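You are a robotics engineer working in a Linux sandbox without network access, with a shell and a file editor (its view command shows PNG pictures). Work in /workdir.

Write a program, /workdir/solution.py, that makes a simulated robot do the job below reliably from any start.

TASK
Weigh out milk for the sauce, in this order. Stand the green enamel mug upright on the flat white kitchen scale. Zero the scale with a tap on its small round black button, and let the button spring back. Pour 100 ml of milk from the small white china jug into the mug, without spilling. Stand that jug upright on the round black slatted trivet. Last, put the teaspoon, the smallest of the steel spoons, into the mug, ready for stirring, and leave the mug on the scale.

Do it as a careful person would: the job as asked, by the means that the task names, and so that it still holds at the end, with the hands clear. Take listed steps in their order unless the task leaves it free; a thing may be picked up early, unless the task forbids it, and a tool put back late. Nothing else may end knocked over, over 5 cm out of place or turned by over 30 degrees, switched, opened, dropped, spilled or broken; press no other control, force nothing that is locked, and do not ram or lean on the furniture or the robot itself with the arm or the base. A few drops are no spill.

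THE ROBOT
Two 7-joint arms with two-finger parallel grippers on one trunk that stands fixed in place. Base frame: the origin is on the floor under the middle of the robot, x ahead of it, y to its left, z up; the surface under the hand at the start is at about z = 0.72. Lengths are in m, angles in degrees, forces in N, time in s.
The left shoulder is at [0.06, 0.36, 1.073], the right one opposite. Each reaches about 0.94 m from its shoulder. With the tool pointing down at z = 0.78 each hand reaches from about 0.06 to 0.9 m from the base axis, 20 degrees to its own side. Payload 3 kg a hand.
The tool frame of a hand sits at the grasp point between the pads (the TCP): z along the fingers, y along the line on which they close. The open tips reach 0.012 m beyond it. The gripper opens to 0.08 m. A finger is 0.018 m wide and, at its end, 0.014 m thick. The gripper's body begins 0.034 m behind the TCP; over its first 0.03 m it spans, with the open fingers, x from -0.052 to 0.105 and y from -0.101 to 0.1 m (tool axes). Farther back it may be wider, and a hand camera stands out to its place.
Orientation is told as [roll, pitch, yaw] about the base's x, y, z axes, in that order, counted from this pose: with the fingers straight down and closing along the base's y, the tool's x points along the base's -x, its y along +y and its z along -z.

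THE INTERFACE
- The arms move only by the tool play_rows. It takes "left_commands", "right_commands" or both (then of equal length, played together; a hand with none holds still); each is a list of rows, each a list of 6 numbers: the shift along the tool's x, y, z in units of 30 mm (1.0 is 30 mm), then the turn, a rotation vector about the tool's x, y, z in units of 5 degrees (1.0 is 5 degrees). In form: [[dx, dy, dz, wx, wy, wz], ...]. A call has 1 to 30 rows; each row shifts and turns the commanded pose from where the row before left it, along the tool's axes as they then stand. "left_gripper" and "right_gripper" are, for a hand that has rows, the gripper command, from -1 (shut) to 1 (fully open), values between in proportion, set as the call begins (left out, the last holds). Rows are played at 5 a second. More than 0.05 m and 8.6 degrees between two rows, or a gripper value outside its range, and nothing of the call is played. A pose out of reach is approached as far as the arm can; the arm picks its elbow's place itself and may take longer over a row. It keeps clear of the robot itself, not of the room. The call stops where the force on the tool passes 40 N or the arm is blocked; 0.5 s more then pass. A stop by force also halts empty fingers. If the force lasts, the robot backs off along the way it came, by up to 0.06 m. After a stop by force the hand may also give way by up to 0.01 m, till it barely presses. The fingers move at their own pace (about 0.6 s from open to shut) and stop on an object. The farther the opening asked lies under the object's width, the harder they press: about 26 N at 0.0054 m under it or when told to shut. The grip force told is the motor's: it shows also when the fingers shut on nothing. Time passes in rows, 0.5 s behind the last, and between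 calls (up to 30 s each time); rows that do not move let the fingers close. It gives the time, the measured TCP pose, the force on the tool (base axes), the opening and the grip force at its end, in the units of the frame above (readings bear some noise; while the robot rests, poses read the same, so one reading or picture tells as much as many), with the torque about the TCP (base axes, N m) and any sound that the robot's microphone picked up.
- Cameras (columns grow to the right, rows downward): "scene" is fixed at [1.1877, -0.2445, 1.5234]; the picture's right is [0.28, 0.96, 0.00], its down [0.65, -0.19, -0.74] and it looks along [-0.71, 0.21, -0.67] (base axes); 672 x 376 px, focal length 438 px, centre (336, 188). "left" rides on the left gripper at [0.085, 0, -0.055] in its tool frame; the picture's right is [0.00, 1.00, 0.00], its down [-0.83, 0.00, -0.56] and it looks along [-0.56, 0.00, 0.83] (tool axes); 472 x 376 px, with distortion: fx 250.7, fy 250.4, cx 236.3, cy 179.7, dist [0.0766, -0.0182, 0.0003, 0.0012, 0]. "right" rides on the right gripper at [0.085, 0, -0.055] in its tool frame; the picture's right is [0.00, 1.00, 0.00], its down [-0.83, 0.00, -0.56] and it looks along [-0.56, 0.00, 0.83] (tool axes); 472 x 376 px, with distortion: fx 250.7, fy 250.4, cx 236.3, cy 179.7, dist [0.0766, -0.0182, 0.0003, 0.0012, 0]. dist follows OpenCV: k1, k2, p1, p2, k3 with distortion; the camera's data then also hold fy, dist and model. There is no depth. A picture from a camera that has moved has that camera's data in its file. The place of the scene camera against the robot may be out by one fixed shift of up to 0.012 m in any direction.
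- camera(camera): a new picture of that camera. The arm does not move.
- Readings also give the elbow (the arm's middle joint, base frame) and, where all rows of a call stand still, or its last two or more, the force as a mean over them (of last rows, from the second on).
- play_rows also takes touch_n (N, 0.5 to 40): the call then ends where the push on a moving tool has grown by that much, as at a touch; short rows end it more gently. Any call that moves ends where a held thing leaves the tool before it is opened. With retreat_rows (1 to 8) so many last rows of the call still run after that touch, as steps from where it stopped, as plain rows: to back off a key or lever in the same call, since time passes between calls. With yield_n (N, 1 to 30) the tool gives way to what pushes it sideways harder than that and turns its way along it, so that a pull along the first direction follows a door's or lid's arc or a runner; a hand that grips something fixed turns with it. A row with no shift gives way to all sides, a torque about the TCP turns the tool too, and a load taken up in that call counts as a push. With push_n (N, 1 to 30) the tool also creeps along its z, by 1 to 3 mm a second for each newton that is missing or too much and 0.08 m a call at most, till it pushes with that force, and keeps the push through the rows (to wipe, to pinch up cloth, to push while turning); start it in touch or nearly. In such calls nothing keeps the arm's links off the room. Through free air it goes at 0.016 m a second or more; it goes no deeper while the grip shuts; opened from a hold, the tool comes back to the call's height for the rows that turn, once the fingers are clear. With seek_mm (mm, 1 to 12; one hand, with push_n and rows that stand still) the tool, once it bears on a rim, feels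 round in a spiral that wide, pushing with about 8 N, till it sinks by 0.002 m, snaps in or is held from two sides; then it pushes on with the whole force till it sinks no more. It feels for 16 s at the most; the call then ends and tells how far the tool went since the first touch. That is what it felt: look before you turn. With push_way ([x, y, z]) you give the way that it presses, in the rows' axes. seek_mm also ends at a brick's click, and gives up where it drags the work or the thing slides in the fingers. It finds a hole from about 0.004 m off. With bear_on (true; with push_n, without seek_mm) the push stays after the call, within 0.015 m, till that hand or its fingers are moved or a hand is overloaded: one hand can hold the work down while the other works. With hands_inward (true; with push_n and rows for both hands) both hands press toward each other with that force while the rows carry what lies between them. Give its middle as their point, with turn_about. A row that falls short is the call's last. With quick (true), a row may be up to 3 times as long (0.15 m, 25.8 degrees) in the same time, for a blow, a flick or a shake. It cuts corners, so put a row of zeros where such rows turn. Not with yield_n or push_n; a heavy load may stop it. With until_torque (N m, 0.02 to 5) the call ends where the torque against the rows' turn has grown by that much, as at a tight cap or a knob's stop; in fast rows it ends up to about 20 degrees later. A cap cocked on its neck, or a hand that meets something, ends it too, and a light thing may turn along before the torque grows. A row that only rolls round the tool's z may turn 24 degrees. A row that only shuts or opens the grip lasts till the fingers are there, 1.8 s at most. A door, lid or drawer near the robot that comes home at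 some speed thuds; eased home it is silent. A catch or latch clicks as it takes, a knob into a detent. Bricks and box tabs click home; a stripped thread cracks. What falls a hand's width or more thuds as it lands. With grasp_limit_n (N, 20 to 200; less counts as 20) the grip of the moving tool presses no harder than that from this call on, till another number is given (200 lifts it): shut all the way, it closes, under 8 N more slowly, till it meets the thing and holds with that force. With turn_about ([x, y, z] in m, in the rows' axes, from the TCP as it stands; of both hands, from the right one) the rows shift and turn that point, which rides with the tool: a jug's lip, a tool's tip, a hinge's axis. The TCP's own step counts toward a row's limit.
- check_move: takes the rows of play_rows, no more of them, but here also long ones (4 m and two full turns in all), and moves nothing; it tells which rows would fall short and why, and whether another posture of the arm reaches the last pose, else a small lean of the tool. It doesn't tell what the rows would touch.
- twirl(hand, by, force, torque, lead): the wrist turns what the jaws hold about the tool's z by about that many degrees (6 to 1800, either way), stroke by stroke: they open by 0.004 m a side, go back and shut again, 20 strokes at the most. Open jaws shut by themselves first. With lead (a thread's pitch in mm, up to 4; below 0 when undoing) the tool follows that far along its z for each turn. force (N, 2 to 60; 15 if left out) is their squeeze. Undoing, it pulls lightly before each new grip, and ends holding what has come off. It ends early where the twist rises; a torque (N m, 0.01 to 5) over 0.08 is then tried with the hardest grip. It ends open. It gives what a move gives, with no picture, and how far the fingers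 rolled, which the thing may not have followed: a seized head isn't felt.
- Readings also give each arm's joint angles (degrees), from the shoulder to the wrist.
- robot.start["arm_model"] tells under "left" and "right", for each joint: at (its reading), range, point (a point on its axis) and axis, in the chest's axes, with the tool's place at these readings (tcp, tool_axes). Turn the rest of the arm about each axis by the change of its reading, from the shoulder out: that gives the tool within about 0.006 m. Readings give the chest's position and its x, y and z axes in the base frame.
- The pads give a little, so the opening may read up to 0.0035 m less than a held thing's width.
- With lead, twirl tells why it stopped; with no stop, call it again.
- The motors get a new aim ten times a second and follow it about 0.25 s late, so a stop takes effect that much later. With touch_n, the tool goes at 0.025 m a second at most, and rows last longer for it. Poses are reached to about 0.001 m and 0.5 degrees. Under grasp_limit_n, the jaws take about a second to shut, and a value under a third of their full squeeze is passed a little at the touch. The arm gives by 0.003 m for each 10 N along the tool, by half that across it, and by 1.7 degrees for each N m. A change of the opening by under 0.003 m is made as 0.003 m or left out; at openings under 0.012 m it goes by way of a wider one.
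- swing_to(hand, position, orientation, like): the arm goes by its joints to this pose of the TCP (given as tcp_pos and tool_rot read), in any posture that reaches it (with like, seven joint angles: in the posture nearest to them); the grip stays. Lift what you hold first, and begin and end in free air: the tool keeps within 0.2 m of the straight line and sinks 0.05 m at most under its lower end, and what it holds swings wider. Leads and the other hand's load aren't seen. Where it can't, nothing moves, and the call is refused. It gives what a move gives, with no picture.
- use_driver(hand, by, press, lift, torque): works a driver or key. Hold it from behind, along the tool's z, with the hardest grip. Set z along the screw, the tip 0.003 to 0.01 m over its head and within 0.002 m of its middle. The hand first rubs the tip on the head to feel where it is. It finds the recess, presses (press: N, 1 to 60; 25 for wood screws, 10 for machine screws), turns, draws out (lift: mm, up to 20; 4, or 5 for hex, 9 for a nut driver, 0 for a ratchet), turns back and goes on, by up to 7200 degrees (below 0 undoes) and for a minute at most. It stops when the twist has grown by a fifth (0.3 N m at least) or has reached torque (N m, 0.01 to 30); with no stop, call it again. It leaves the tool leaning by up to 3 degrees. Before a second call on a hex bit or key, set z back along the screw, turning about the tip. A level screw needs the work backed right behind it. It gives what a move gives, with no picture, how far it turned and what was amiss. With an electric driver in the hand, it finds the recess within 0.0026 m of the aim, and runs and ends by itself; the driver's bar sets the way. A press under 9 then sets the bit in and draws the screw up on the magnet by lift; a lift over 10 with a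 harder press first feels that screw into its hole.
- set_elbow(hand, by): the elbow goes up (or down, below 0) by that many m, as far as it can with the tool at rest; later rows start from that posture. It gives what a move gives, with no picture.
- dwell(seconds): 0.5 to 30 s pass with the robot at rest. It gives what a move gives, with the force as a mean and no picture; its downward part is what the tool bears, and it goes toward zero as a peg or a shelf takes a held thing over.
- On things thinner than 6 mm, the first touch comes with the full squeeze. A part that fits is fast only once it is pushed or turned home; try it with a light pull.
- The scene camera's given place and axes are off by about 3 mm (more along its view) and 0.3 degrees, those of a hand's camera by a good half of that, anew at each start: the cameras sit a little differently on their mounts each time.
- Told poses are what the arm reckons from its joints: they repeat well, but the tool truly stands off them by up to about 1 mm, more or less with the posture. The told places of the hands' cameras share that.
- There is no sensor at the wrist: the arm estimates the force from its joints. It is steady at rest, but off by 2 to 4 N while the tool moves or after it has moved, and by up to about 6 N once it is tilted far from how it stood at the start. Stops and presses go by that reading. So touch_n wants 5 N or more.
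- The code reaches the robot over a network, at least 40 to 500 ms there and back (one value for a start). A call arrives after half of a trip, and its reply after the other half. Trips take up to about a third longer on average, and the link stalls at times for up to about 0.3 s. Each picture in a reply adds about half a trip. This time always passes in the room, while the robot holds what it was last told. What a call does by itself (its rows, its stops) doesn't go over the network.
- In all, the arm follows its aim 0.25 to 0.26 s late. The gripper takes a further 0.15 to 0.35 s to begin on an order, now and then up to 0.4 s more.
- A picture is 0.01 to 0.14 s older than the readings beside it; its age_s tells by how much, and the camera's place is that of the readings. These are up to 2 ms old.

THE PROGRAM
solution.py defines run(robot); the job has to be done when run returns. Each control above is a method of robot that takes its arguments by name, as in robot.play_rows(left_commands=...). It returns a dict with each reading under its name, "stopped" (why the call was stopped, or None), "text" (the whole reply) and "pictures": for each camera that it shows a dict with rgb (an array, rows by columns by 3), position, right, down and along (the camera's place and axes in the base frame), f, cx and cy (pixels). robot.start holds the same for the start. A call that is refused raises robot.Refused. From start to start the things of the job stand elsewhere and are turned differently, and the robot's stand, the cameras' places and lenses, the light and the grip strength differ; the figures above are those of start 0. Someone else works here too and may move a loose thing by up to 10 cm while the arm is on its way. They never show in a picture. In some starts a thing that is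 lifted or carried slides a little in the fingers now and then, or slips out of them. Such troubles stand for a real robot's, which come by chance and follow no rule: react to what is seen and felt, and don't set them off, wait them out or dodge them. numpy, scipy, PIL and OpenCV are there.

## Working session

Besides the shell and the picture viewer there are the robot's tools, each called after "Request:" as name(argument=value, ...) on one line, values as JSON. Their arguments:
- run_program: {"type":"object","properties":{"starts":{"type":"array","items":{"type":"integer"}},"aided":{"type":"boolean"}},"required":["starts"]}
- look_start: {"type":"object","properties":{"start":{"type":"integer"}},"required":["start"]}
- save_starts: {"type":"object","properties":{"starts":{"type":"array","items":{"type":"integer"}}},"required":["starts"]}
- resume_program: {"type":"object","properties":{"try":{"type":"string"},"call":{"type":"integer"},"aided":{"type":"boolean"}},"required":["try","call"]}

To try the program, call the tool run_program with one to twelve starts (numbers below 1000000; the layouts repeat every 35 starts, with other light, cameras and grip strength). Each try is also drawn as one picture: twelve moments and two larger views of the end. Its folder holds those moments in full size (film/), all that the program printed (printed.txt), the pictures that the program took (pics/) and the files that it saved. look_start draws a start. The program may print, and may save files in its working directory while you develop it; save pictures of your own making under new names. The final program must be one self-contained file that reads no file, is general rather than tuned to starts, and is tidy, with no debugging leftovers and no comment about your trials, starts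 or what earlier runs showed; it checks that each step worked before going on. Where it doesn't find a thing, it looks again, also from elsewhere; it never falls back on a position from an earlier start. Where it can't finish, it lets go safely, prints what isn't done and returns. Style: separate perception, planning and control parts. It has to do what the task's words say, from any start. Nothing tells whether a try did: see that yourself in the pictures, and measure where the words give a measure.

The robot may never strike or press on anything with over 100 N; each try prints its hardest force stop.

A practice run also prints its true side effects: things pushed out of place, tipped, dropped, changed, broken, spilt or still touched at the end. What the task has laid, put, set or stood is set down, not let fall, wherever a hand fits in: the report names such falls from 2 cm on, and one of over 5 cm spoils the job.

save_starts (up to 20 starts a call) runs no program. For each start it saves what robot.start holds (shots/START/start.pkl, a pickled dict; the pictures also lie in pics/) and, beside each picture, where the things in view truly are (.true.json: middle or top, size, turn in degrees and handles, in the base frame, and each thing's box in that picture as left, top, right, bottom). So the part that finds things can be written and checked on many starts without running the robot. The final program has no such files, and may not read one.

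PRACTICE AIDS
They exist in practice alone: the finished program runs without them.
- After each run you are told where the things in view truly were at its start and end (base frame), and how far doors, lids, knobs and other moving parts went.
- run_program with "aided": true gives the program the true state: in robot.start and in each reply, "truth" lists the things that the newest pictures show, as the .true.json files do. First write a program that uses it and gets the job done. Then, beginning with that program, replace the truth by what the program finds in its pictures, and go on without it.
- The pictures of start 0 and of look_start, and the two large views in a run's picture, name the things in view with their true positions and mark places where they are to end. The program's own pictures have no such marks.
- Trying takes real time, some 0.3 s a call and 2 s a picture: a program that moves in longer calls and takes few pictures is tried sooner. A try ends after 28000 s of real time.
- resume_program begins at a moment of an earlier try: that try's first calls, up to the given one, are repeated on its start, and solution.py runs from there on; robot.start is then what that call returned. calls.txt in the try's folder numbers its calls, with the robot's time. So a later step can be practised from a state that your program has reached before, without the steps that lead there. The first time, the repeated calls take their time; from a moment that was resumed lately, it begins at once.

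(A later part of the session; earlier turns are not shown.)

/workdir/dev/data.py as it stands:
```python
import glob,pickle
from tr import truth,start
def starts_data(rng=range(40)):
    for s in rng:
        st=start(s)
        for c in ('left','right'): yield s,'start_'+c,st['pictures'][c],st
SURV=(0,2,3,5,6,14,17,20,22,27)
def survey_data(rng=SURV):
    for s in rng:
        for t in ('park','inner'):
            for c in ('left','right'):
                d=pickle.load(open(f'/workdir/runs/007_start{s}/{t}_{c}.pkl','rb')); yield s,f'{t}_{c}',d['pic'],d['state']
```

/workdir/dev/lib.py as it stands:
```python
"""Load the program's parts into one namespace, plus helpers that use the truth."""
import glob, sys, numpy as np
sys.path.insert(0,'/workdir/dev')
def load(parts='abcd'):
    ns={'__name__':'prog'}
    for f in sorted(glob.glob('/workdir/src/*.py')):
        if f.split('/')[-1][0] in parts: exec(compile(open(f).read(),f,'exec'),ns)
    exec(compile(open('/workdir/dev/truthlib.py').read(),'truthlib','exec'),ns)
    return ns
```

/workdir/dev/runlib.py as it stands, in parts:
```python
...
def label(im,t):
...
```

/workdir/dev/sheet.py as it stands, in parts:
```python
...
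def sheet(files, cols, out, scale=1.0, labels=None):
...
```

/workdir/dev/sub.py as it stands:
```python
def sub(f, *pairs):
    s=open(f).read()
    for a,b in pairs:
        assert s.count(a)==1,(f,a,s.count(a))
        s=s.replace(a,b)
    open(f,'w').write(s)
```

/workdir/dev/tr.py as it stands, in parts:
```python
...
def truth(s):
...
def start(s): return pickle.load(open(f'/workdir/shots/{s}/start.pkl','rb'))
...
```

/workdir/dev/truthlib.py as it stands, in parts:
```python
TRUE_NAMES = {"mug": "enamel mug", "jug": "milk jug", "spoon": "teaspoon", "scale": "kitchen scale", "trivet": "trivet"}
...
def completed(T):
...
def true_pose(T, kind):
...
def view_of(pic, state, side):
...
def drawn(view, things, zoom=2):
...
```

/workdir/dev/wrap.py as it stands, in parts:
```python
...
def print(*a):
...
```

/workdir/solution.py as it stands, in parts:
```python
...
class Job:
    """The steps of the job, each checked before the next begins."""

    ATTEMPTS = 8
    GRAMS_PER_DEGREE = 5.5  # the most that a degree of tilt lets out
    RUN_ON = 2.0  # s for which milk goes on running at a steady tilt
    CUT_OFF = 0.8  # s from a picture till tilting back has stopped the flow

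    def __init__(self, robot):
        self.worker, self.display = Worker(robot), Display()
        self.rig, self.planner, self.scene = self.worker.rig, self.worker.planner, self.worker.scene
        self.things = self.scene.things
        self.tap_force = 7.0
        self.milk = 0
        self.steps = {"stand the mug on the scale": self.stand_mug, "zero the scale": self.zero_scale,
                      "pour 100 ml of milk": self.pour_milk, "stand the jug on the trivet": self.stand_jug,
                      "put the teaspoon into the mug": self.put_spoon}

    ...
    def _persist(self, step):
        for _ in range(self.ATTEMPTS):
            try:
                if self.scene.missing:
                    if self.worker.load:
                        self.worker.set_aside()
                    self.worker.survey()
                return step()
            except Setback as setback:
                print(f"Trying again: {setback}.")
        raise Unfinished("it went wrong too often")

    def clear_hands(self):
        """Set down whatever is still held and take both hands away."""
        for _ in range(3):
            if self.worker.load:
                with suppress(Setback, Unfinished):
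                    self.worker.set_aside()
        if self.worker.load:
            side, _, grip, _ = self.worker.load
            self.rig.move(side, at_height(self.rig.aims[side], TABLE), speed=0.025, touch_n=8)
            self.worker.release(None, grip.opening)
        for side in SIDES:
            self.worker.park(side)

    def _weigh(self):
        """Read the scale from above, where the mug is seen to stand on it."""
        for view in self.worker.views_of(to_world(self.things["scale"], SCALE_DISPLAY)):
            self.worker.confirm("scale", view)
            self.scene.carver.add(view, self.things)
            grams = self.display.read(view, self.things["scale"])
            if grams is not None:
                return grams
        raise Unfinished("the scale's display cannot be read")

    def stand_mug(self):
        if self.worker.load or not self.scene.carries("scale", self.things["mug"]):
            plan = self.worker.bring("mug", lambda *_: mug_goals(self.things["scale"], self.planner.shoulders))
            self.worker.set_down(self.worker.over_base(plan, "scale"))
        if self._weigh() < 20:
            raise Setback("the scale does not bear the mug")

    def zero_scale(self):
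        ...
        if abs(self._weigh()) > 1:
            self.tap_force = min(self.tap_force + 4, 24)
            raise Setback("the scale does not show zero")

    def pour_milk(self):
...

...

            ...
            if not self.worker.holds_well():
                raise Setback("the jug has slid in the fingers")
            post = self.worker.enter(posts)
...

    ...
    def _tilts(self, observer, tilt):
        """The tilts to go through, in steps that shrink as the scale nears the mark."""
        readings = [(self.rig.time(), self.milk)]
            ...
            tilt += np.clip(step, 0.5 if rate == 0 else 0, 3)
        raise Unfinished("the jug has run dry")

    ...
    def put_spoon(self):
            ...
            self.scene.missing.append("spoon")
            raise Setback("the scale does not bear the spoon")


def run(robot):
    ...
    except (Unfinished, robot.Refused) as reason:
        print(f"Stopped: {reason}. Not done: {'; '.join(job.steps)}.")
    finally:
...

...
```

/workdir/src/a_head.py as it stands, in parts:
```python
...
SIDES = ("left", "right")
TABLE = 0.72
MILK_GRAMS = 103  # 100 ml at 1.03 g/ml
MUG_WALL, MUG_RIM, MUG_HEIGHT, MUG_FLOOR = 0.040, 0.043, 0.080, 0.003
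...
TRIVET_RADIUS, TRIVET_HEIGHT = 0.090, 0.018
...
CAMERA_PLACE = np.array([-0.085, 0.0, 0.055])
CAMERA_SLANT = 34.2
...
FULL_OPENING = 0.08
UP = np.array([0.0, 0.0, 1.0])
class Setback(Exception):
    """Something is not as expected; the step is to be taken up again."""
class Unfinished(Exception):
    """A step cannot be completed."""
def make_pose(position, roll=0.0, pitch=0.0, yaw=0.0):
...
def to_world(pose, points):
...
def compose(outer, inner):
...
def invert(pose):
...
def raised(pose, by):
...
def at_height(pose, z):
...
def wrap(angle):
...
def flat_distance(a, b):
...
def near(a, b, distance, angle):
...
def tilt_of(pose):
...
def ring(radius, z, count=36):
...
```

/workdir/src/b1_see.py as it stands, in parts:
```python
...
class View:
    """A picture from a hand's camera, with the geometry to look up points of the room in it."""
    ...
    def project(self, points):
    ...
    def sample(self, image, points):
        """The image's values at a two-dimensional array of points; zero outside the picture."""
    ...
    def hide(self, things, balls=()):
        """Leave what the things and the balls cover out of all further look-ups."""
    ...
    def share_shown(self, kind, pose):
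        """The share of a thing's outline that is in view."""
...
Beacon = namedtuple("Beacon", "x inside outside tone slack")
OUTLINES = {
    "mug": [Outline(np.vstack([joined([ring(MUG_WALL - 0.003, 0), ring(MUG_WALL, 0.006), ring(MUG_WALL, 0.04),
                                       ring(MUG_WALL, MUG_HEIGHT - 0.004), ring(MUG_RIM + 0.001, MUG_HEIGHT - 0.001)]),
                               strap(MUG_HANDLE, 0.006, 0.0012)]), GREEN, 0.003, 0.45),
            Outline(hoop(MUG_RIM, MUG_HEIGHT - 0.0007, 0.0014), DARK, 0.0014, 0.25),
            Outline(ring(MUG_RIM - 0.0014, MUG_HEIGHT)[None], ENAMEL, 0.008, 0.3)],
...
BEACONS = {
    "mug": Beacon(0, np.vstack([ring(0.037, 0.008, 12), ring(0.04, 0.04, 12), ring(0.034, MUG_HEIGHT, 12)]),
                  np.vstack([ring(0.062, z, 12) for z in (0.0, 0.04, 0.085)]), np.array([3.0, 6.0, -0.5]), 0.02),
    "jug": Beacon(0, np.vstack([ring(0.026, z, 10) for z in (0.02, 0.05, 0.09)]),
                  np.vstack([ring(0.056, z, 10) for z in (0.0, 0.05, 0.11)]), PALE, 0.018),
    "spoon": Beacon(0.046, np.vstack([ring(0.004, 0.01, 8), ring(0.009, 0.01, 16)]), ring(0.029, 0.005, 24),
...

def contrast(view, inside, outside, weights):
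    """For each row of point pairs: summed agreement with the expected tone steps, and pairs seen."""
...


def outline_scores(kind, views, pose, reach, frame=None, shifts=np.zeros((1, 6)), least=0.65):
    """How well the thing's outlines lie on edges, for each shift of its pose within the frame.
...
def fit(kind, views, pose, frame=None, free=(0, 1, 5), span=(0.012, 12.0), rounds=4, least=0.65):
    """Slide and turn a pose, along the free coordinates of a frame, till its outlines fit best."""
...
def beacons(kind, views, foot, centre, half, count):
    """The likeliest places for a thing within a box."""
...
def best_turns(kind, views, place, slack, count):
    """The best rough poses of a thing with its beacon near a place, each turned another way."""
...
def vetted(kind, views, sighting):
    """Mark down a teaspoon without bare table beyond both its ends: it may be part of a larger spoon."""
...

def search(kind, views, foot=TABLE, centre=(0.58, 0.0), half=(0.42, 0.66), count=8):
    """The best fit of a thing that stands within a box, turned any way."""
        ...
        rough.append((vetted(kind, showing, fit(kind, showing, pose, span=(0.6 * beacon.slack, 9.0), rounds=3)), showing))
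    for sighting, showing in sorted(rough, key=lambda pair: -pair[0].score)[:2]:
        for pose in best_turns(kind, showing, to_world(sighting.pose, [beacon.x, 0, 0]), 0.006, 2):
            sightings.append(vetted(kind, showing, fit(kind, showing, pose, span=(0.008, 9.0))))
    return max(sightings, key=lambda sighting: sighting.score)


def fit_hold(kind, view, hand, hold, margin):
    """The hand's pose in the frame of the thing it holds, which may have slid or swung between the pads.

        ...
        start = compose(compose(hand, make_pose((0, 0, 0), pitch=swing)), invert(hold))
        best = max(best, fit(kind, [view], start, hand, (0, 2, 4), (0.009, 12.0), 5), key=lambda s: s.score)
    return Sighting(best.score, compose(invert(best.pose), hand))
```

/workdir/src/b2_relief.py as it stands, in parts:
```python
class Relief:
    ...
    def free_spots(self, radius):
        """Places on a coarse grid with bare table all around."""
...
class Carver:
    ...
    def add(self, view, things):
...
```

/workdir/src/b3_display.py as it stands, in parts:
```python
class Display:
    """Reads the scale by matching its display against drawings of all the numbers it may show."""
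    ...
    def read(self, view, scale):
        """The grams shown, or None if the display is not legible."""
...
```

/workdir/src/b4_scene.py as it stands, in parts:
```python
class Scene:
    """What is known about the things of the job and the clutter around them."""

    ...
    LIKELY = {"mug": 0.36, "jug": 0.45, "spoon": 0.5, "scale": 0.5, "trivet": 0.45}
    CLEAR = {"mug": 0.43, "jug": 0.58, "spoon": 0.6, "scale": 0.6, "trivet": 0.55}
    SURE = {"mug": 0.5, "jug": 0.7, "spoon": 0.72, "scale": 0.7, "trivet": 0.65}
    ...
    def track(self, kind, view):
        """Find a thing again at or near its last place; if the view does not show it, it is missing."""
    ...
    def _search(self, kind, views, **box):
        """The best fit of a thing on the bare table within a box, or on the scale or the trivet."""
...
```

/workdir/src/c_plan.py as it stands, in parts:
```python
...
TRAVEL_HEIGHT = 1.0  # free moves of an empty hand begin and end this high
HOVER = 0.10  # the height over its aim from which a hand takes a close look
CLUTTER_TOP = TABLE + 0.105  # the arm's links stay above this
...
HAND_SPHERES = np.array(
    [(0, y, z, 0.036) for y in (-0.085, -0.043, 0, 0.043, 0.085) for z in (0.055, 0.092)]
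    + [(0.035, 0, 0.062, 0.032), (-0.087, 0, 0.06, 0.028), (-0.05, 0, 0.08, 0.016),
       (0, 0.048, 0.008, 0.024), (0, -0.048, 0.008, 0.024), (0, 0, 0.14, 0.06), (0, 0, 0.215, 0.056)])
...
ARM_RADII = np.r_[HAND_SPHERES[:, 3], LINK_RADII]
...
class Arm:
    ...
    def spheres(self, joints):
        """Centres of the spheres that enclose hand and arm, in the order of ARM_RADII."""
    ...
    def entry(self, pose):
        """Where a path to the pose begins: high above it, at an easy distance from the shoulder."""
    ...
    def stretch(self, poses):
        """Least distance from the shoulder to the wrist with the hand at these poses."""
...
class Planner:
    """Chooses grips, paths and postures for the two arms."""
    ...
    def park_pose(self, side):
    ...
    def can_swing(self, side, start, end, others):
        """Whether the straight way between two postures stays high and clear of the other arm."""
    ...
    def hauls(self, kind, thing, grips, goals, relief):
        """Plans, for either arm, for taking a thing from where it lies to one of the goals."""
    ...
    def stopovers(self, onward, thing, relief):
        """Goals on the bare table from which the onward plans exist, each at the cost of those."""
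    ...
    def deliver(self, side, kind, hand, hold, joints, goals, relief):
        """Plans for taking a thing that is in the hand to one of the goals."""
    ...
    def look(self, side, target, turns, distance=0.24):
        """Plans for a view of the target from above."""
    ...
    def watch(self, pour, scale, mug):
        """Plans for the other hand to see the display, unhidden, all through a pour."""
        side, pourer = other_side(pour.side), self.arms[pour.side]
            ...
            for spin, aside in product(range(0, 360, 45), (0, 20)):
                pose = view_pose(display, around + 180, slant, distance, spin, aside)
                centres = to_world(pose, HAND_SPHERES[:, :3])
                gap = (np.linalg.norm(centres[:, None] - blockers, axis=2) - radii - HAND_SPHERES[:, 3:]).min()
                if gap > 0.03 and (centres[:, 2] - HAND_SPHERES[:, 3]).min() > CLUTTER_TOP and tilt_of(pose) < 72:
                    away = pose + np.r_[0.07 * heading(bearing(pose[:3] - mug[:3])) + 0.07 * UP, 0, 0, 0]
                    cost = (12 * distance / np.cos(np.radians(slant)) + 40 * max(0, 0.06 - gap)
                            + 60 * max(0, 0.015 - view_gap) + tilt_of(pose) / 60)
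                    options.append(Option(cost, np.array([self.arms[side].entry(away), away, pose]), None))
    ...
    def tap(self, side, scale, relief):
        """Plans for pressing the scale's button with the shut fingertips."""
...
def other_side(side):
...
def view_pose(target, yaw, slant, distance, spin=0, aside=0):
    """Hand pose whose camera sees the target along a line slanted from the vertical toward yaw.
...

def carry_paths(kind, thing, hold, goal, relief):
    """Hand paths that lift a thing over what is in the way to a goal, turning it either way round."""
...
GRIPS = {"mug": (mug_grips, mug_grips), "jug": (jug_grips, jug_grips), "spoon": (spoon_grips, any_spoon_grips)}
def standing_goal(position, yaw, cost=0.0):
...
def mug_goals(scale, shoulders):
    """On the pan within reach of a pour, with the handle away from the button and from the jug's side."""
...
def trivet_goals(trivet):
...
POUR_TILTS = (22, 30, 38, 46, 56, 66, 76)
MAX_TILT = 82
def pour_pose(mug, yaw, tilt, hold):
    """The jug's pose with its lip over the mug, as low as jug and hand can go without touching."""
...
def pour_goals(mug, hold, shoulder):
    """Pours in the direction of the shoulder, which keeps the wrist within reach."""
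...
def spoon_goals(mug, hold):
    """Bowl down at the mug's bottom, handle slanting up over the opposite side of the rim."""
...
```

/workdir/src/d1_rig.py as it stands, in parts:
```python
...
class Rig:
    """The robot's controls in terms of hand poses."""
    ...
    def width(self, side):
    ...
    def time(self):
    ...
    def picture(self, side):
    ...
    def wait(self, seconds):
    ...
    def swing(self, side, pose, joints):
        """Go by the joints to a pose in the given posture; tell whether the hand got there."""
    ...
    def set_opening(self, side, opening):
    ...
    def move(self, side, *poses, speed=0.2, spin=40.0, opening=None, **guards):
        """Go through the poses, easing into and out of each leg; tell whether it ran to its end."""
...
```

```bash
cd /workdir/dev; python - <<'E'
from sub import sub
sub('/workdir/src/b1_see.py',
('''    "mug": Beacon(0, np.vstack([ring(0.037, 0.008, 12), ring(0.04, 0.04, 12), ring(0.034, MUG_HEIGHT, 12)]),
                  np.vstack([ring(0.062, z, 12) for z in (0.0, 0.04, 0.085)]), np.array([3.0, 6.0, -0.5]), 0.02),
''','''    "mug": Beacon(0, np.vstack([ring(*at, 12) for at in ((0.037, 0.008), (0.04, 0.04), (0.04, 0.065), (0.043, 0.079))]),
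                  np.vstack([ring(*at, 12) for at in ((0.062, 0.0), (0.062, 0.04), (0.062, 0.085), (0.03, 0.08))]),
                  np.array([1.5, 7.0, -1.5]), 0.02),
'''))
sub('/workdir/src/c_plan.py',
('''                pose = view_pose(display, around + 180, slant, distance, spin, aside)
                centres''','''                pose = view_pose(display, around + 180, slant, distance, spin, aside)
                mug_cut = out_of_picture(pose, mug[:3] + 0.02 * UP)
                centres'''),
('''                if gap > 0.03 and (centres[:, 2] - HAND_SPHERES[:, 3]).min() > CLUTTER_TOP and tilt_of(pose) < 72:''',
'''                lowest = (centres[:, 2] - HAND_SPHERES[:, 3]).min()
                if gap > 0.03 and lowest > CLUTTER_TOP and tilt_of(pose) < 72 and mug_cut < 0.25:'''),
('''+ 60 * max(0, 0.015 - view_gap) + tilt_of(pose) / 60)''','''+ 60 * max(0, 0.015 - view_gap) + tilt_of(pose) / 60 + 4 * mug_cut)'''),
('''"""Plans for the other hand to see the display, unhidden, all through a pour."""''','''"""Plans for the other hand to see the display, unhidden, and the mug all through a pour."""'''),
('''def carry_paths(kind''','''def out_of_picture(pose, point):
    """How far, in focal lengths, a point lies outside the middle of the picture that a hand takes."""
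    down, right, back = to_world(invert(compose(pose, make_pose(CAMERA_PLACE, pitch=-CAMERA_SLANT))), point)
    return max(0, down / back - 0.5, -down / back - 0.35, abs(right / back) - 0.65)


def carry_paths(kind'''))
E
cat > ../src/d2_work.py <<'E'

# A thing in a hand. Hold is the hand's pose in the thing's frame, and looks is that pose as the
# camera has it; origin is where the thing was taken from.
Load = namedtuple("Load", "side kind grip hold looks origin")
GENTLE = 0.04  # m/s at which things are lifted and lowered


class Worker:
    """Looks for things, takes them, carries them and sets them down, checking each move."""

    # Poses of the left hand, mirrored for the right one, from which the table is searched.
    STATIONS = [(0.45, 0.14, 1.06, 6, 22, 0), (0.56, 0.28, 1.02, 0, 30, 0), (0.42, 0.46, 1.02, 0, 38, 0),
                (0.38, 0.16, 1.02, 0, 40, -30)]
    EASY = 5.0  # a haul that costs more is weighed against one with a stopover

    def __init__(self, robot):
        self.rig, self.planner, self.scene = Rig(robot), Planner(robot.start), Scene()
        self.things = self.scene.things
        self.load = None
        self.first_views = [self._view_of(side, robot.start["pictures"][side]) for side in SIDES]

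    # Looking

    def _view_of(self, side, picture):
        return View(picture, self.rig.pose(side), self.rig.width(side))

    def view(self, side):
        """A new view from a hand, less what the load and the other arm hide."""
        view = self._view_of(side, self.rig.picture(side))
        view.hide({self.load.kind: self._carried()} if self.load else {}, zip(self._spheres(other_side(side)), ARM_RADII))
        return view

    def views_of(self, target, distance=0.24):
        """Go to one view of the target after another."""
        self.free_hands()
        side = min(SIDES, key=lambda side: flat_distance(target, self.planner.arms[side].shoulder))
        for turns in ((0, -25, 25), (45, 70), (-45, -70)):
            plans = self.planner.look(side, target, turns, distance)
            if plans:
                if not near(self.rig.aims[side], plans[0].path[-1], 0.015, 5):
                    self.rig.move(side, self.enter(plans).path[-1], opening=FULL_OPENING)
                yield self.view(side)

    def find_missing(self):
        """Look for what is missing: around its last place, then over the whole table from more and more sides."""
        for kind in [kind for kind in self.things if kind in self.scene.missing]:
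            any(self.scene.track(kind, view) for view in self.views_of(self.things[kind][:3], 0.3))
        if not self.scene.missing:
            return
        views, self.first_views = self.first_views, []
        for side in SIDES:
            self.park(side)
        views += [self.view(side) for side in SIDES]
        for station in self.STATIONS:
            for side, arm in self.planner.arms.items():
                self.rig.move(side, np.multiply(station, [1, arm.outward, 1, arm.outward, 1, arm.outward]))
                views.append(self.view(side))
                self.rig.move(side, self.planner.park_pose(side))
            self.scene.find_missing(views, Scene.LIKELY if station is self.STATIONS[-1] else Scene.CLEAR)
            if not self.scene.missing:
                return
        raise Unfinished("cannot find the " + " or the ".join(self.scene.missing))

    def confirm(self, kind, *views, expected=None):
        """Make sure that a thing is where it was thought to be, and refine its pose."""
        expected = self.things[kind] if expected is None else expected
        if not any(self.scene.track(kind, view) for view in views):
            raise Setback(f"the {kind} is not in view")
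        if not near(self.things[kind], expected, 0.014, 14):
            raise Setback(f"the {kind} is not where it was")

    def recheck(self, kind, views):
        """Make sure that a thing has not been moved, as far as the views show it."""
        doubts = []
        for view in views:
            in_place = self.scene.in_place(kind, view)
            if in_place:
                return
            if in_place is not None:
                doubts.append(view)
        if doubts:
            self.confirm(kind, *doubts)

    def both_views(self, side):
        """A view from this hand and, if it is asked for, one from the other."""
        return map(self.view, (side, other_side(side)))

    # Moving an empty hand

    def _spheres(self, side):
        return self.planner.arms[side].spheres(self.rig.joints(side)[None])[0]

    def _rise(self, side):
        pose = self.rig.aims[side]
        if pose[2] < TRAVEL_HEIGHT - 0.01:
            self.rig.move(side, at_height(pose, min(pose[2] + HOVER, TRAVEL_HEIGHT)), self.planner.arms[side].entry(pose))

    def _swing(self, plan, checked=True):
        side, joints = plan.side, plan.joints[0]
        if checked and not self.planner.can_swing(side, self.rig.joints(side), joints, self._spheres(other_side(side))):
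            return False
        return self.rig.swing(side, plan.path[0], joints)

    def park(self, side):
        park = self.planner.parks[side]
        if np.abs(self.rig.joints(side) - park.joints[0]).max() > 0.15:
            self._rise(side)
            if not self._swing(park):
                self.rig.move(side, at_height(self.rig.aims[side], park.path[0][2]))
                if not self._swing(park, checked=False):
                    self.rig.move(side, at_height(self.rig.aims[side], park.path[0][2]), park.path[0])

    def enter(self, plans):
        """Swing to the start of the first plan that can be reached, and give that plan."""
        for plan in plans[:8]:
            if not self.load:
                self.park(other_side(plan.side))
            self._rise(plan.side)
            if self._swing(plan):
                return plan
            self.park(plan.side)
            if self._swing(plan):
                return plan
        raise Setback("the arms find no way there")

    # Handling things

    def bring(self, kind, goals, suits=lambda plan: True):
        """Bring a thing to the start of one of its goals, by way of a stopover if need be; give the plan."""
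        relief = self.scene.relief(without=kind)
        proper_grips, any_grips = GRIPS[kind]

        def onward(thing):
            return self.planner.hauls(kind, thing, proper_grips(thing, relief), goals, relief)

        if self.load:
            plan = self._carry(goals, suits)
            if plan:
                return plan
            self.set_aside(self.planner.stopovers(onward, self._carried(), relief))
        thing = self.things[kind]
        plans = onward(thing)
        if not plans or plans[0].cost > self.EASY:
            stops = self.planner.stopovers(onward, thing, relief)
            detours = self.planner.hauls(kind, thing, any_grips(thing, relief), lambda *_: stops, relief)
            if detours and (not plans or detours[0].cost + 2 < plans[0].cost):
                self._pick(kind, detours)
                self.set_aside(stops)
                plans = onward(self.things[kind])
        self._pick(kind, plans)
        plan = self._carry(goals, suits)
        if not plan:
            raise Setback(f"the {kind} has to be taken anew")
        return plan

    def _pick(self, kind, plans):
        plan = self.enter(plans)
        side, grip, planned = plan.side, plan.choice, self.things[kind]
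        for height, speed in ((HOVER, 0.2), (0.035, 0.1)):
            above = raised(compose(self.things[kind], grip.hand), height)
            arrived = self.rig.move(side, above, speed=speed, opening=grip.opening)
            self.confirm(kind, self.view(side), expected=planned)
            if not arrived:
                raise Setback(f"the hand did not get to the {kind}")
        grasp = compose(self.things[kind], grip.hand)
        self.rig.move(side, grasp, speed=0.025, touch_n=8)
        if not (near(self.rig.pose(side), grasp, 0.004, 3)
                and grip.widths[0] <= self.rig.set_opening(side, 0) <= grip.widths[1]):
            self._let_go(side, grip.opening)
            raise Setback(f"the fingers missed the {kind}")
        looks = fit_hold(kind, self.view(side), self.rig.pose(side), grip.hand, 0.02)
        self.load = Load(side, kind, grip, grip.hand, looks.pose if looks.score > Scene.LIKELY[kind] else grip.hand,
                         self.things[kind])
        self.move_load(raised(grasp, 0.014))

    def _carried(self):
        return compose(self.rig.pose(self.load.side), invert(self.load.hold))

    def move_load(self, *poses, speed=GENTLE, spin=35):
        """Move the hand with its load, make sure that the load came along, and see how it sits now."""
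        side, kind, grip, hold, looks, _ = self.load
        arrived = self.rig.move(side, *poses, speed=speed, spin=spin)
        if not arrived:
            self.rig.wait(1.0)
        view = self._view_of(side, self.rig.picture(side))
        self.things[kind] = self._carried()
        if self.rig.width(side) < 0.6 * grip.widths[0]:
            self.release(at_height(make_pose(self.things[kind][:3], yaw=self.things[kind][5]), TABLE), grip.opening)
            self.scene.missing.append(kind)
            raise Setback(f"the {kind} slipped out")
        seen = fit_hold(kind, view, self.rig.pose(side), looks, 0.15)
        if seen.score > Scene.LIKELY[kind]:
            self.load = self.load._replace(hold=compose(compose(hold, invert(looks)), seen.pose), looks=seen.pose)
        if not arrived:
            raise Setback(f"the {kind} did not get through")

    def holds_well(self):
        return near(self.load.hold, self.load.grip.hand, 0.009, 7)

    def _carry(self, goals, suits=lambda plan: True):
        """Carry the load to the start of a goal, planning anew whenever it slides; give the plan, if any."""
        for _ in range(6):
            side, kind, _, hold, *_ = self.load
            plans = self.planner.deliver(side, kind, self.rig.aims[side], hold, self.rig.joints(side),
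                                         goals(side, hold), self.scene.relief(without=kind))
            plan = next(filter(suits, plans), None)
            if not plan:
                break
            for pose in plan.path[1:len(plan.path) - len(plan.choice.poses) + 1]:
                level = flat_distance(pose, self.rig.aims[side]) > 0.05
                self.move_load(pose, speed=2 * GENTLE if level else GENTLE)
                if not near(self.load.hold, hold, 0.002, 2):
                    break
            else:
                return plan
        return None

    def free_hands(self):
        if self.load:
            self.set_aside()

    def set_aside(self, stops=()):
        """Stand the load on the bare table: at one of the stops, or else near where it came from."""
        side, kind, *_, origin = self.load
        spots = sorted(self.scene.relief(without=kind).free_spots(0.07), key=lambda spot: flat_distance(spot, origin))
        anywhere = [standing_goal(spot, origin[5] + turn, 10 * flat_distance(spot, origin))
                    for spot, turn in product(spots[:36:3], range(0, 360, 45))]
        plan = self._carry(lambda *_: stops) or self._carry(lambda *_: anywhere)
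        if not plan:
            self.move_load(self.planner.arms[side].entry(self.rig.aims[side]))
            plan = self._carry(lambda *_: anywhere)
        if not plan:
            raise Unfinished(f"there is no place for the {kind}")
        self.set_down(plan.choice.poses[-1])

    def stand_on(self, base, kind, goals):
        """Stand a thing on the scale or the trivet, after a last look that it is still there."""
        plan = self.bring(kind, lambda *_: goals)
        self.recheck(base, self.both_views(plan.side))
        self.set_down(plan.choice.poses[-1])

    def set_down(self, rest):
        """Lower the load till it stands, let go, and see that it stands there."""
        side, kind, grip, hold, *_ = self.load
        self.rig.move(side, compose(raised(rest, 0.012), hold), speed=0.025, touch_n=8)
        self.rig.move(side, compose(raised(rest, -0.003 if kind == "spoon" else -0.009), hold), speed=0.008, touch_n=6)
        self.release(rest, grip.opening)
        view = self.view(side)
        self.confirm(kind, view)
        self.scene.carver.add(view, self.things)

    def release(self, rest, opening):
        side, self.things[self.load.kind] = self.load.side, rest
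        self.load = None
        self._let_go(side, opening)

    def _let_go(self, side, opening):
        self.rig.set_opening(side, opening)
        clear = compose(self.rig.aims[side], make_pose(0.035 * UP))
        self.rig.move(side, clear, raised(clear, HOVER - 0.035), speed=0.08)
E
cat > ../src/d3_job.py <<'E'


class Job:
    """The steps of the job, each checked before the next begins."""

    ATTEMPTS = 8
    ENOUGH = MILK_GRAMS - 3
    GRAMS_PER_DEGREE = 5.5  # the most that a degree of tilt lets out
    RUN_ON = 2.0  # s for which milk goes on running at a steady tilt
    CUT_OFF = 0.8  # s from a picture till tilting back has stopped the flow

    def __init__(self, robot):
        self.worker, self.display = Worker(robot), Display()
        self.rig, self.planner, self.scene = self.worker.rig, self.worker.planner, self.worker.scene
        self.things = self.scene.things
        self.tap_force = 7.0
        self.milk = 0
        self.blind_posts = []  # places from which the display could not be read
        self.spoon_given = False
        self.steps = {"stand the mug on the scale": self.stand_mug, "zero the scale": self.zero_scale,
                      "pour 100 ml of milk": self.pour_milk, "stand the jug on the trivet": self.stand_jug,
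                      "put the teaspoon into the mug": self.put_spoon, "see that all is in place": self.check_all}

    def do(self):
        for name, step in list(self.steps.items()):
            self._persist(step)
            del self.steps[name]
            print("Done:", name)

    def _persist(self, step):
        for _ in range(self.ATTEMPTS):
            try:
                self.worker.find_missing()
                return step()
            except Setback as setback:
                print(f"Trying again: {setback}.")
        raise Unfinished("it went wrong too often")

    def clear_hands(self):
        """Set down whatever is still held and take both hands away."""
        for _ in range(3):
            with suppress(Setback, Unfinished):
                self.worker.free_hands()
        if self.worker.load:
            side, _, grip, *_ = self.worker.load
            self.rig.move(side, at_height(self.rig.aims[side], TABLE), speed=0.025, touch_n=8)
            self.worker.release(None, grip.opening)
        for side in SIDES:
            self.worker.park(side)

    def _weigh(self):
        """Read the scale from above, and see that the mug is where it was."""
        for view in self.worker.views_of(to_world(self.things["scale"], [-0.02, 0, 0.03])):
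            self.worker.confirm("scale", view)
            self.worker.confirm("mug", view)
            self.scene.carver.add(view, self.things)
            grams = self.display.read(view, self.things["scale"])
            if grams is not None:
                return grams
        raise Setback("the scale's display cannot be read")

    def _weigh_mug(self, distance=0.018, angle=35):
        """Stand the mug on the scale, unless it is that near its place there, and read the scale."""
        goals = mug_goals(self.things["scale"], self.planner.shoulders)
        if self.worker.load or not any(near(self.things["mug"], goal.poses[-1], distance, angle) for goal in goals):
            self.worker.stand_on("scale", "mug", goals)
        return self._weigh()

    def stand_mug(self):
        if self._weigh_mug() < 20:
            raise Setback("the scale does not bear the mug")

    def zero_scale(self):
        self._weigh_mug()
        relief, planned = self.scene.relief(), self.things["scale"]
        plan = self.worker.enter(sorted((plan for side in SIDES for plan in self.planner.tap(side, planned, relief)),
                                        key=lambda plan: plan.cost))
        side, touch = plan.side, compose(invert(planned), plan.path[-1])
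        self.rig.move(side, raised(plan.path[-1], HOVER), opening=0)
        view = self.worker.view(side)
        self.worker.confirm("scale", view)
        self.worker.recheck("mug", [view])
        if self.rig.move(side, raised(compose(self.things["scale"], touch), 0.007), speed=0.025, touch_n=8):
            self.rig.tap(side, 0.018, self.tap_force)
        self.rig.move(side, raised(self.rig.aims[side], HOVER - 0.01), speed=0.1)
        if abs(self._weigh()) > 1:
            self.tap_force = min(self.tap_force + 4, 24)
            raise Setback("the scale does not show zero")

    def pour_milk(self):
        def goals(side, hold):
            arm = self.planner.arms[side]
            far = arm.stretch(make_pose(self.things["trivet"][:3] + 0.15 * UP)) > Planner.MAX_STRETCH
            return [goal._replace(cost=goal.cost + 3 * far) for goal in pour_goals(self.things["mug"], hold, arm.shoulder)]

        def posts(pour):
            return [plan for plan in self.planner.watch(pour, self.things["scale"], self.things["mug"])
                    if all(np.linalg.norm(plan.path[-1][:3] - blind[:3]) > 0.04 for blind in self.blind_posts)]

        self.worker.free_hands()
        self.milk = self._weigh_mug()
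        if self.milk < self.ENOUGH:
            pour = self.worker.bring("jug", goals, suits=lambda plan: self.worker.holds_well() and posts(plan))
            while self.milk < self.ENOUGH:
                post = self.worker.enter(posts(pour))
                try:
                    self.rig.move(post.side, *post.path[1:], speed=0.12, opening=FULL_OPENING)
                    if not self._pour_watched(pour.choice.poses[0], post.side):
                        self.blind_posts.append(post.path[-1])
                finally:
                    self.rig.move(post.side, *post.path[1::-1], speed=0.12)
                    self.worker.park(post.side)

    def _pour_watched(self, ready, observer):
        """Pour till the scale shows enough, and right the jug; tell whether the scale could be read."""
        if not self._read_milk(observer):
            return False
        tilt = POUR_TILTS[0]
        try:
            while self.milk < self.ENOUGH:
                for tilt in self._tilts(observer, tilt):
                    self._tilt_jug(ready[5], tilt, 12)
                    if not self.worker.holds_well():
                        raise Setback("the jug has slid in the fingers")
                tilt = max(tilt - 10, POUR_TILTS[0])
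                self._tilt_jug(ready[5], tilt, 30)
                self.rig.wait(1.5)
                if not self._read_milk(observer):
                    return False
            return True
        finally:
            if self.worker.load:
                self._tilt_jug(ready[5], POUR_TILTS[0], 30)
                self.worker.move_load(compose(ready, self.worker.load.hold), spin=20)

    def _tilts(self, observer, tilt):
        """The tilts to go through, in steps that shrink as the scale nears the mark."""
        readings = [(self.rig.time(), self.milk)]
        while tilt <= MAX_TILT:
            yield tilt
            if not (self._read_milk(observer) or self._read_milk(observer)):
                return
            readings.append((self.rig.time(), self.milk))
            seconds, grams = np.subtract(readings[-1], readings[-2])
            rate = max(0.0, grams / seconds)
            if self.milk + rate * self.CUT_OFF >= MILK_GRAMS - 1.5:
                return
            step = 0.7 * (MILK_GRAMS - self.milk - rate * self.RUN_ON) / self.GRAMS_PER_DEGREE
            tilt += np.clip(step, 0.5 if rate == 0 else 0, 3)
        raise Unfinished("the jug has run dry")

    def _tilt_jug(self, yaw, tilt, spin):
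        side, _, _, hold, *_ = self.worker.load
        now = compose(self.rig.aims[side], invert(hold))[4]
        tilts = [step for step in POUR_TILTS if min(now, tilt) + 3 < step < max(now, tilt) - 3][::1 if tilt > now else -1]
        path = [compose(pour_pose(self.things["mug"], yaw, step, hold), hold) for step in tilts + [tilt]]
        self.worker.move_load(*path, speed=0.06, spin=spin)

    def _read_milk(self, observer):
        """See that the mug is in place and update the weight of the milk; tell whether it was legible."""
        view = self.worker.view(observer)
        if self.scene.in_place("mug", view) is False:
            self.scene.missing.append("mug")
            raise Setback("the mug is not under the jug")
        grams = self.display.read(view, self.things["scale"])
        if grams is None or not -3 <= grams - self.milk <= 35:
            return False
        self.milk = grams
        return True

    def stand_jug(self):
        trivet = self.things["trivet"]
        if self.worker.load or flat_distance(self.things["jug"], trivet) > TRIVET_RADIUS - 0.04:
            self.worker.stand_on("trivet", "jug", trivet_goals(trivet))

    def put_spoon(self):
        self.worker.free_hands()
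        before = self._weigh_mug(0.07, 180)
        if not self.spoon_given:
            plan = self.worker.bring("spoon", lambda side, hold: spoon_goals(self.things["mug"], hold))
            self.worker.recheck("mug", self.worker.both_views(plan.side))
            rest = plan.choice.poses[-1]
            self.rig.move(plan.side, compose(rest, self.worker.load.hold), speed=0.025, touch_n=6)
            if self.rig.pose(plan.side)[2] > compose(rest, self.worker.load.hold)[2] + 0.035:
                self.worker.move_load(compose(plan.choice.poses[0], self.worker.load.hold))
                raise Setback("the spoon did not go into the mug")
            self.worker.release(rest, 0.024)
            self.spoon_given = True
        if self._weigh() < self.milk + 5:
            self.spoon_given = False
            self.scene.missing.append("spoon")
            raise Setback("the scale does not bear the spoon")

    def check_all(self):
        self.worker.free_hands()
        self.stand_jug()
        view = next(self.worker.views_of(self.things["jug"][:3] + 0.05 * UP))
        self.worker.confirm("jug", view)
        self.worker.recheck("trivet", [view])


def run(robot):
    job = Job(robot)
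    try:
        job.do()
    except (Unfinished, robot.Refused) as reason:
        print(f"Stopped: {reason}. Not done: {'; '.join(job.steps)}.")
    finally:
        job.clear_hands()
E
sed -i 's/^        before = self._weigh_mug(0.07, 180)/        self._weigh_mug(0.07, 180)/' ../src/d3_job.py
export OMP_NUM_THREADS=1; (python t_search.py spi 0 2 3 5 6 > /tmp/a.txt &  python t_search.py spi 14 17 20 22 27 > /tmp/b.txt; wait); cat /tmp/a.txt /tmp/b.txt
```

```text
0 mug 0.57  1.4   -0 4s | jug 0.76  1.2    1 2s | spoon 0.75  1.2    1 3s | scale 0.80  1.5   -0 3s | trivet 0.76  2.6    0 0s
2 mug 0.43  2.7   -2 3s | jug 0.80  0.2   -1 2s | spoon 0.73  2.3    0 3s | scale 0.78  2.3   -0 3s | trivet 0.68  2.4    0 0s
3 mug 0.56  3.1    1 4s | jug 0.69  1.7    1 2s | spoon 0.60  2.4    0 3s | scale 0.68  5.2   -1 2s | trivet 0.82  2.5    0 0s
5 mug 0.53  1.7   -1 3s | jug 0.70  2.1   -1 2s | spoon 0.74  2.2    0 2s | scale 0.83  1.6   -0 3s | trivet 0.70  3.7    0 0s
6 mug 0.54  1.4   -1 3s | jug 0.76  1.8    0 2s | spoon 0.81  0.6    0 2s | scale 0.85  1.4   -0 3s | trivet 0.57  1.6    0 0s
14 mug 0.61  1.6    1 4s | jug 0.75  0.3   -1 3s | spoon 0.81  2.3    0 2s | scale 0.75  1.4    0 3s | trivet 0.74  1.9    0 0s
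17 mug 0.41 878.7  179 BAD(true 0.41) 3s | jug 0.78  1.9    0 2s | spoon 0.73  4.6   -1 2s | scale 0.80  4.1   -0 2s | trivet 0.73  1.9    0 0s
20 mug 0.56  0.4   -1 4s | jug 0.52  1.5    2 2s | spoon 0.72  2.2    1 3s | scale 0.79  1.4   -0 3s | trivet 0.73  1.6    0 0s
22 mug 0.65  3.4    0 3s | jug 0.81  2.3    0 2s | spoon 0.79  3.8    0 3s | scale 0.84  4.0   -0 3s | trivet 0.73  2.0    0 0s
27 mug 0.47  1.5    2 5s | jug 0.75  1.0   -1 2s | spoon 0.73  0.7    2 3s | scale 0.80  3.6   -0 3s | trivet 0.86  1.9    0 0s
```

```bash
cd /workdir/dev; cat > t_fp.py <<'E'
from runlib import *
from data import *
s=int(sys.argv[1]); kind=sys.argv[2]
V=[view_of(pic,st,tag.split('_')[1]) for _,tag,pic,st in list(starts_data([s]))+list(survey_data([s]))]
r=search(kind,V); t=fit(kind,V,true_pose(truth(s),kind))
print(r,t)
ims=[]
for p in (r.pose,t.pose):
    for v in V:
        c=v.project(p[None,:3]+[0,0,0.04])[0]
        if v.share_shown(kind,p)>0.05:
            im=drawn(v,[(kind,p)],3); im=cv2.copyMakeBorder(im,200,200,200,200,0); x,y=(c*3).astype(int)+200
            parts=[]
            O=OUTLINES[kind]
            for o in O:
                OUTLINES[kind]=[o._replace(share=1)]; parts.append('%.2f'%outline_scores(kind,[v],p,0.002)[0])
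            OUTLINES[kind]=O
            ims.append(label(im[max(0,y-150):y+150,max(0,x-150):x+150].copy(),' '.join(parts)))
sheet([cv2.resize(i,(300,300)) for i in ims],5,'/workdir/view/a.png')
E
python t_fp.py 17 mug
```

```text
Sighting(score=np.float64(0.40852048722374457), pose=array([ 0.9093, -0.6045,  0.72  ,  0.    , -0.    , 95.5126])) Sighting(score=np.float64(0.41238214280173735), pose=array([  0.3795,   0.0944,   0.72  ,   0.    ,  -0.    , -83.3526]))
```

View /workdir/view/a.png

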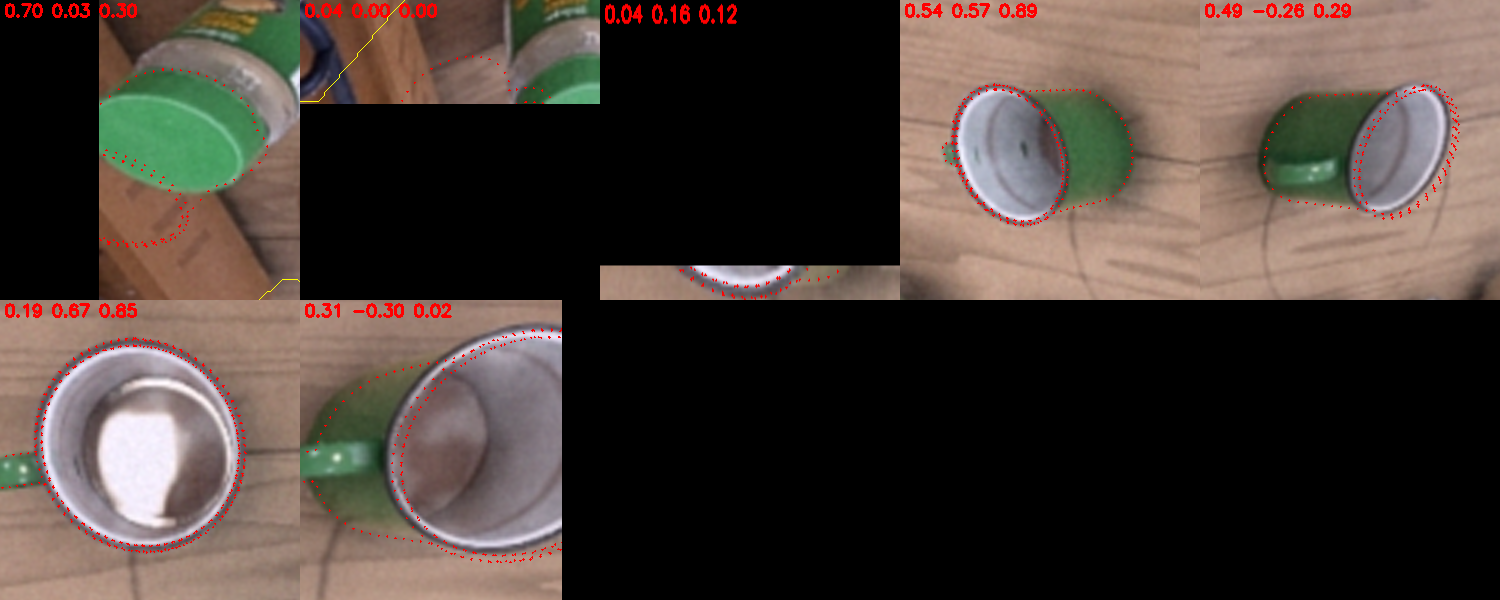

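```bash
cd /workdir/dev; cat > t_two.py <<'E'
from runlib import *
from data import *
for s in map(int,sys.argv[1:]):
    V=[view_of(pic,st,tag.split('_')[1]) for _,tag,pic,st in list(starts_data([s]))+list(survey_data([s]))]
    T=completed(truth(s)); out=[]
    for kind in TRUE_NAMES:
        t=true_pose(T,kind); beacon=BEACONS[kind]; res=[]
        for place in beacons(kind,V,TABLE,(0.58,0),(0.42,0.66),8):
            showing=[v for v in V if v.sample(v.tones, place + ring(0.03, 0.02, 6)[None])[..., 3].any()]
            pose=best_turns(kind,showing,place,beacon.slack,1)[0]
            f=vetted(kind,showing,fit(kind,showing,fit(kind,showing,pose,span=(0.6*beacon.slack,9.0),rounds=3).pose,span=(0.008,9.0)))
            sc=sorted([vetted(kind,[v],fit(kind,[v],f.pose,span=(0.005,4.0),rounds=2)).score for v in showing]+[0],reverse=True)
            res.append((flat_distance(f.pose,t)<0.03,f.score,np.mean(sc[:2])))
        tr=[r for r in res if r[0]] or [(1,0,0)]; fa=[r for r in res if not r[0]] or [(0,0,0)]
        out.append(f'{kind} {max(r[1] for r in tr):.2f}>{max(r[2] for r in tr):.2f} F {max(r[1] for r in fa):.2f}>{max(r[2] for r in fa):.2f}')
    print(s,' | '.join(out),flush=True)
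E
export OMP_NUM_THREADS=1; (python t_two.py 0 2 3 5 6 > /tmp/a.txt &  python t_two.py 14 17 20 22 27 > /tmp/b.txt; wait); cat /tmp/a.txt /tmp/b.txt
```

```text
0 mug 0.57>0.60 F 0.20>0.24 | jug 0.76>0.79 F 0.28>0.36 | spoon 0.75>0.77 F 0.33>0.53 | scale 0.80>0.86 F 0.42>0.39 | trivet 0.76>0.87 F 0.45>0.47
2 mug 0.37>0.55 F 0.20>0.20 | jug 0.80>0.87 F 0.38>0.40 | spoon 0.72>0.73 F 0.37>0.40 | scale 0.78>0.88 F 0.21>0.30 | trivet 0.68>0.81 F 0.42>0.43
3 mug 0.56>0.65 F 0.27>0.20 | jug 0.70>0.82 F 0.30>0.29 | spoon 0.60>0.79 F 0.37>0.60 | scale 0.68>0.85 F 0.34>0.41 | trivet 0.82>0.87 F 0.58>0.47
5 mug 0.53>0.60 F 0.26>0.17 | jug 0.70>0.79 F 0.37>0.28 | spoon 0.74>0.77 F 0.45>0.38 | scale 0.83>0.92 F 0.38>0.42 | trivet 0.70>0.75 F 0.41>0.52
6 mug 0.54>0.67 F 0.18>0.20 | jug 0.76>0.84 F 0.30>0.29 | spoon 0.81>0.41 F 0.39>0.49 | scale 0.85>0.93 F 0.43>0.43 | trivet 0.57>0.83 F 0.40>0.49
14 mug 0.61>0.74 F 0.18>0.20 | jug 0.75>0.81 F 0.30>0.32 | spoon 0.81>0.82 F 0.43>0.45 | scale 0.75>0.89 F 0.38>0.44 | trivet 0.74>0.82 F 0.43>0.43
17 mug 0.41>0.69 F 0.39>0.20 | jug 0.78>0.84 F 0.36>0.32 | spoon 0.73>0.75 F 0.33>0.44 | scale 0.80>0.91 F 0.35>0.39 | trivet 0.73>0.83 F 0.38>0.49
20 mug 0.56>0.66 F 0.24>0.26 | jug 0.52>0.57 F 0.31>0.26 | spoon 0.72>0.78 F 0.35>0.56 | scale 0.79>0.84 F 0.39>0.41 | trivet 0.73>0.79 F 0.44>0.52
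22 mug 0.65>0.69 F 0.18>0.20 | jug 0.81>0.88 F 0.41>0.34 | spoon 0.79>0.79 F 0.39>0.62 | scale 0.84>0.92 F 0.38>0.44 | trivet 0.73>0.78 F 0.46>0.53
27 mug 0.47>0.67 F 0.33>0.31 | jug 0.75>0.76 F 0.32>0.33 | spoon 0.73>0.75 F 0.27>0.33 | scale 0.80>0.84 F 0.40>0.40 | trivet 0.86>0.88 F 0.43>0.43
```

```bash
cd /workdir/dev; python - <<'E'
from sub import sub
sub('/workdir/src/b1_see.py',
('''def search(kind, views''','''def corroborated(kind, views, sighting):
    """Score a sighting by the two views that show it best, allowing each camera a small error of its own."""
    if kind == "spoon":
        return sighting
    scores = sorted(fit(kind, [view], sighting.pose, span=(0.005, 4.0), rounds=2).score for view in views)
    return sighting._replace(score=np.mean(scores[-2:]))


def search(kind, views'''),
('''    for sighting, showing in sorted(rough, key=lambda pair: -pair[0].score)[:2]:
        for pose in best_turns(kind, showing, to_world(sighting.pose, [beacon.x, 0, 0]), 0.006, 2):
            sightings.append(vetted(kind, showing, fit(kind, showing, pose, span=(0.008, 9.0))))
    return max(sightings, key=lambda sighting: sighting.score)
''','''    for sighting, showing in sorted(rough, key=lambda pair: -pair[0].score)[:3]:
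        turns = best_turns(kind, showing, to_world(sighting.pose, [beacon.x, 0, 0]), 0.006, 2)
        sighting = best_of(vetted(kind, showing, fit(kind, showing, pose, span=(0.008, 9.0))) for pose in turns)
        sightings.append(corroborated(kind, views, sighting))
    return best_of(sightings)
'''),
('''def contrast(view''','''def best_of(sightings):
    return max(sightings, key=lambda sighting: sighting.score)


def contrast(view'''),
('''        best = max(best, fit(kind, [view], start, hand, (0, 2, 4), (0.009, 12.0), 5), key=lambda s: s.score)''',
 '''        best = best_of([best, fit(kind, [view], start, hand, (0, 2, 4), (0.009, 12.0), 5)])'''))
sub('/workdir/src/b4_scene.py',
('return max(sightings, key=lambda sighting: sighting.score)','return best_of(sightings)'),
('CLEAR = {"mug": 0.43, "jug": 0.58, "spoon": 0.6, "scale": 0.6, "trivet": 0.55}','CLEAR = {"mug": 0.45, "jug": 0.55, "spoon": 0.58, "scale": 0.6, "trivet": 0.62}'))
E
cat > t_search.py <<'E'
import sys,time
from lib import load
ns=load('abc'); globals().update(ns)
from data import *
np.set_printoptions(precision=4,suppress=True,linewidth=220)
mode=sys.argv[1]
for s in map(int,sys.argv[2:]):
    T=completed(truth(s)); V={}
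    for _,tag,pic,st in list(starts_data([s]))+(list(survey_data([s])) if s in SURV else []): V[tag]=view_of(pic,st,tag.split('_')[1])
    views=[v for t,v in V.items() if t[0] in mode]
    out=[]; sc=Scene()
    for kind in sc.missing:
        t0=time.time(); p=true_pose(T,kind); r=sc._search(kind,views); dt=time.time()-t0; sc.things[kind]=r.pose
        e=flat_distance(r.pose,p)*1000; a=0 if kind=='trivet' else wrap(r.pose[5]-p[5])
        bad=e>8 or abs(a)>12
        out.append(f'{kind} {r.score:.2f} {e:4.1f} {a:4.0f}'+(f' BAD(true {fit(kind,views,p).score:.2f})' if bad else '')+f' {dt:.0f}s')
    print(s,' | '.join(out),flush=True)
E
export OMP_NUM_THREADS=1; (python t_search.py spi 0 2 3 5 6 > /tmp/a.txt &  python t_search.py spi 14 17 20 22 27 > /tmp/b.txt; wait); cat /tmp/a.txt /tmp/b.txt; python t_base.py 011_start13 mug 192,193,195,198 195 52; python t_base.py 011_start24 mug 50 62 75
```

```text
0 scale 0.86  1.5   -0 3s | trivet 0.87  2.6    0 1s | mug 0.60  1.4   -0 8s | jug 0.79  1.2    1 7s | spoon 0.75  1.2    1 5s
2 scale 0.88  2.3   -0 4s | trivet 0.81  2.4    0 0s | mug 0.62  2.7   -2 6s | jug 0.86  0.2   -1 7s | spoon 0.73  2.3    0 5s
3 scale 0.85  5.2   -1 3s | trivet 0.87  2.5    0 1s | mug 0.65  3.1    1 8s | jug 0.82  1.7    1 7s | spoon 0.60  2.4    0 5s
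5 scale 0.92  1.6   -0 4s | trivet 0.75  3.7    0 1s | mug 0.60  1.7   -1 6s | jug 0.79  2.1   -1 7s | spoon 0.74  2.2    0 4s
6 scale 0.93  1.4   -0 4s | trivet 0.83  1.6    0 0s | mug 0.67  1.4   -1 7s | jug 0.84  1.8    0 8s | spoon 0.81  0.6    0 4s
14 scale 0.89  1.4    0 5s | trivet 0.82  1.9    0 1s | mug 0.74  1.6    1 6s | jug 0.81  0.3   -1 8s | spoon 0.81  2.3    0 4s
17 scale 0.91  4.1   -0 3s | trivet 0.83  1.9    0 0s | mug 0.69  3.3   -0 6s | jug 0.84  1.9    0 6s | spoon 0.73  4.6   -1 5s
20 scale 0.85  1.4   -0 4s | trivet 0.79  1.6    0 0s | mug 0.66  0.4   -1 9s | jug 0.57  1.5    2 7s | spoon 0.72  2.2    1 4s
22 scale 0.92  4.0   -0 3s | trivet 0.78  2.0    0 0s | mug 0.69  3.4    0 6s | jug 0.88  2.3    0 7s | spoon 0.79  3.8    0 5s
27 scale 0.84  3.6   -0 4s | trivet 0.88  1.9    0 1s | mug 0.67  1.5    2 9s | jug 0.76  1.0   -1 7s | spoon 0.73  0.7    2 4s
011_start13 192,193,195,198 0.61 [  0.633   0.145   0.738   0.     -0.    120.529] err 3 mm 1 deg true fit 0.53 8.6s
011_start13 195 0.55 [  0.634   0.145   0.738   0.     -0.    120.492] err 3 mm 2 deg true fit 0.54 3.3s
011_start13 52 0.58 [  0.633   0.146   0.738   0.     -0.    122.103] err 4 mm -0 deg true fit 0.57 3.6s
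011_start24 50 0.64 [  0.609   0.19    0.738   0.     -0.    129.569] err 2 mm 0 deg true fit 0.64 4.3s
011_start24 62 0.62 [  0.611   0.194   0.738   0.     -0.    132.619] err 2 mm 0 deg true fit 0.62 3.9s
011_start24 75 0.37 [  0.696   0.206   0.738   0.     -0.    -14.915] err 3 mm 115 deg true fit 0.33 4.2s
```

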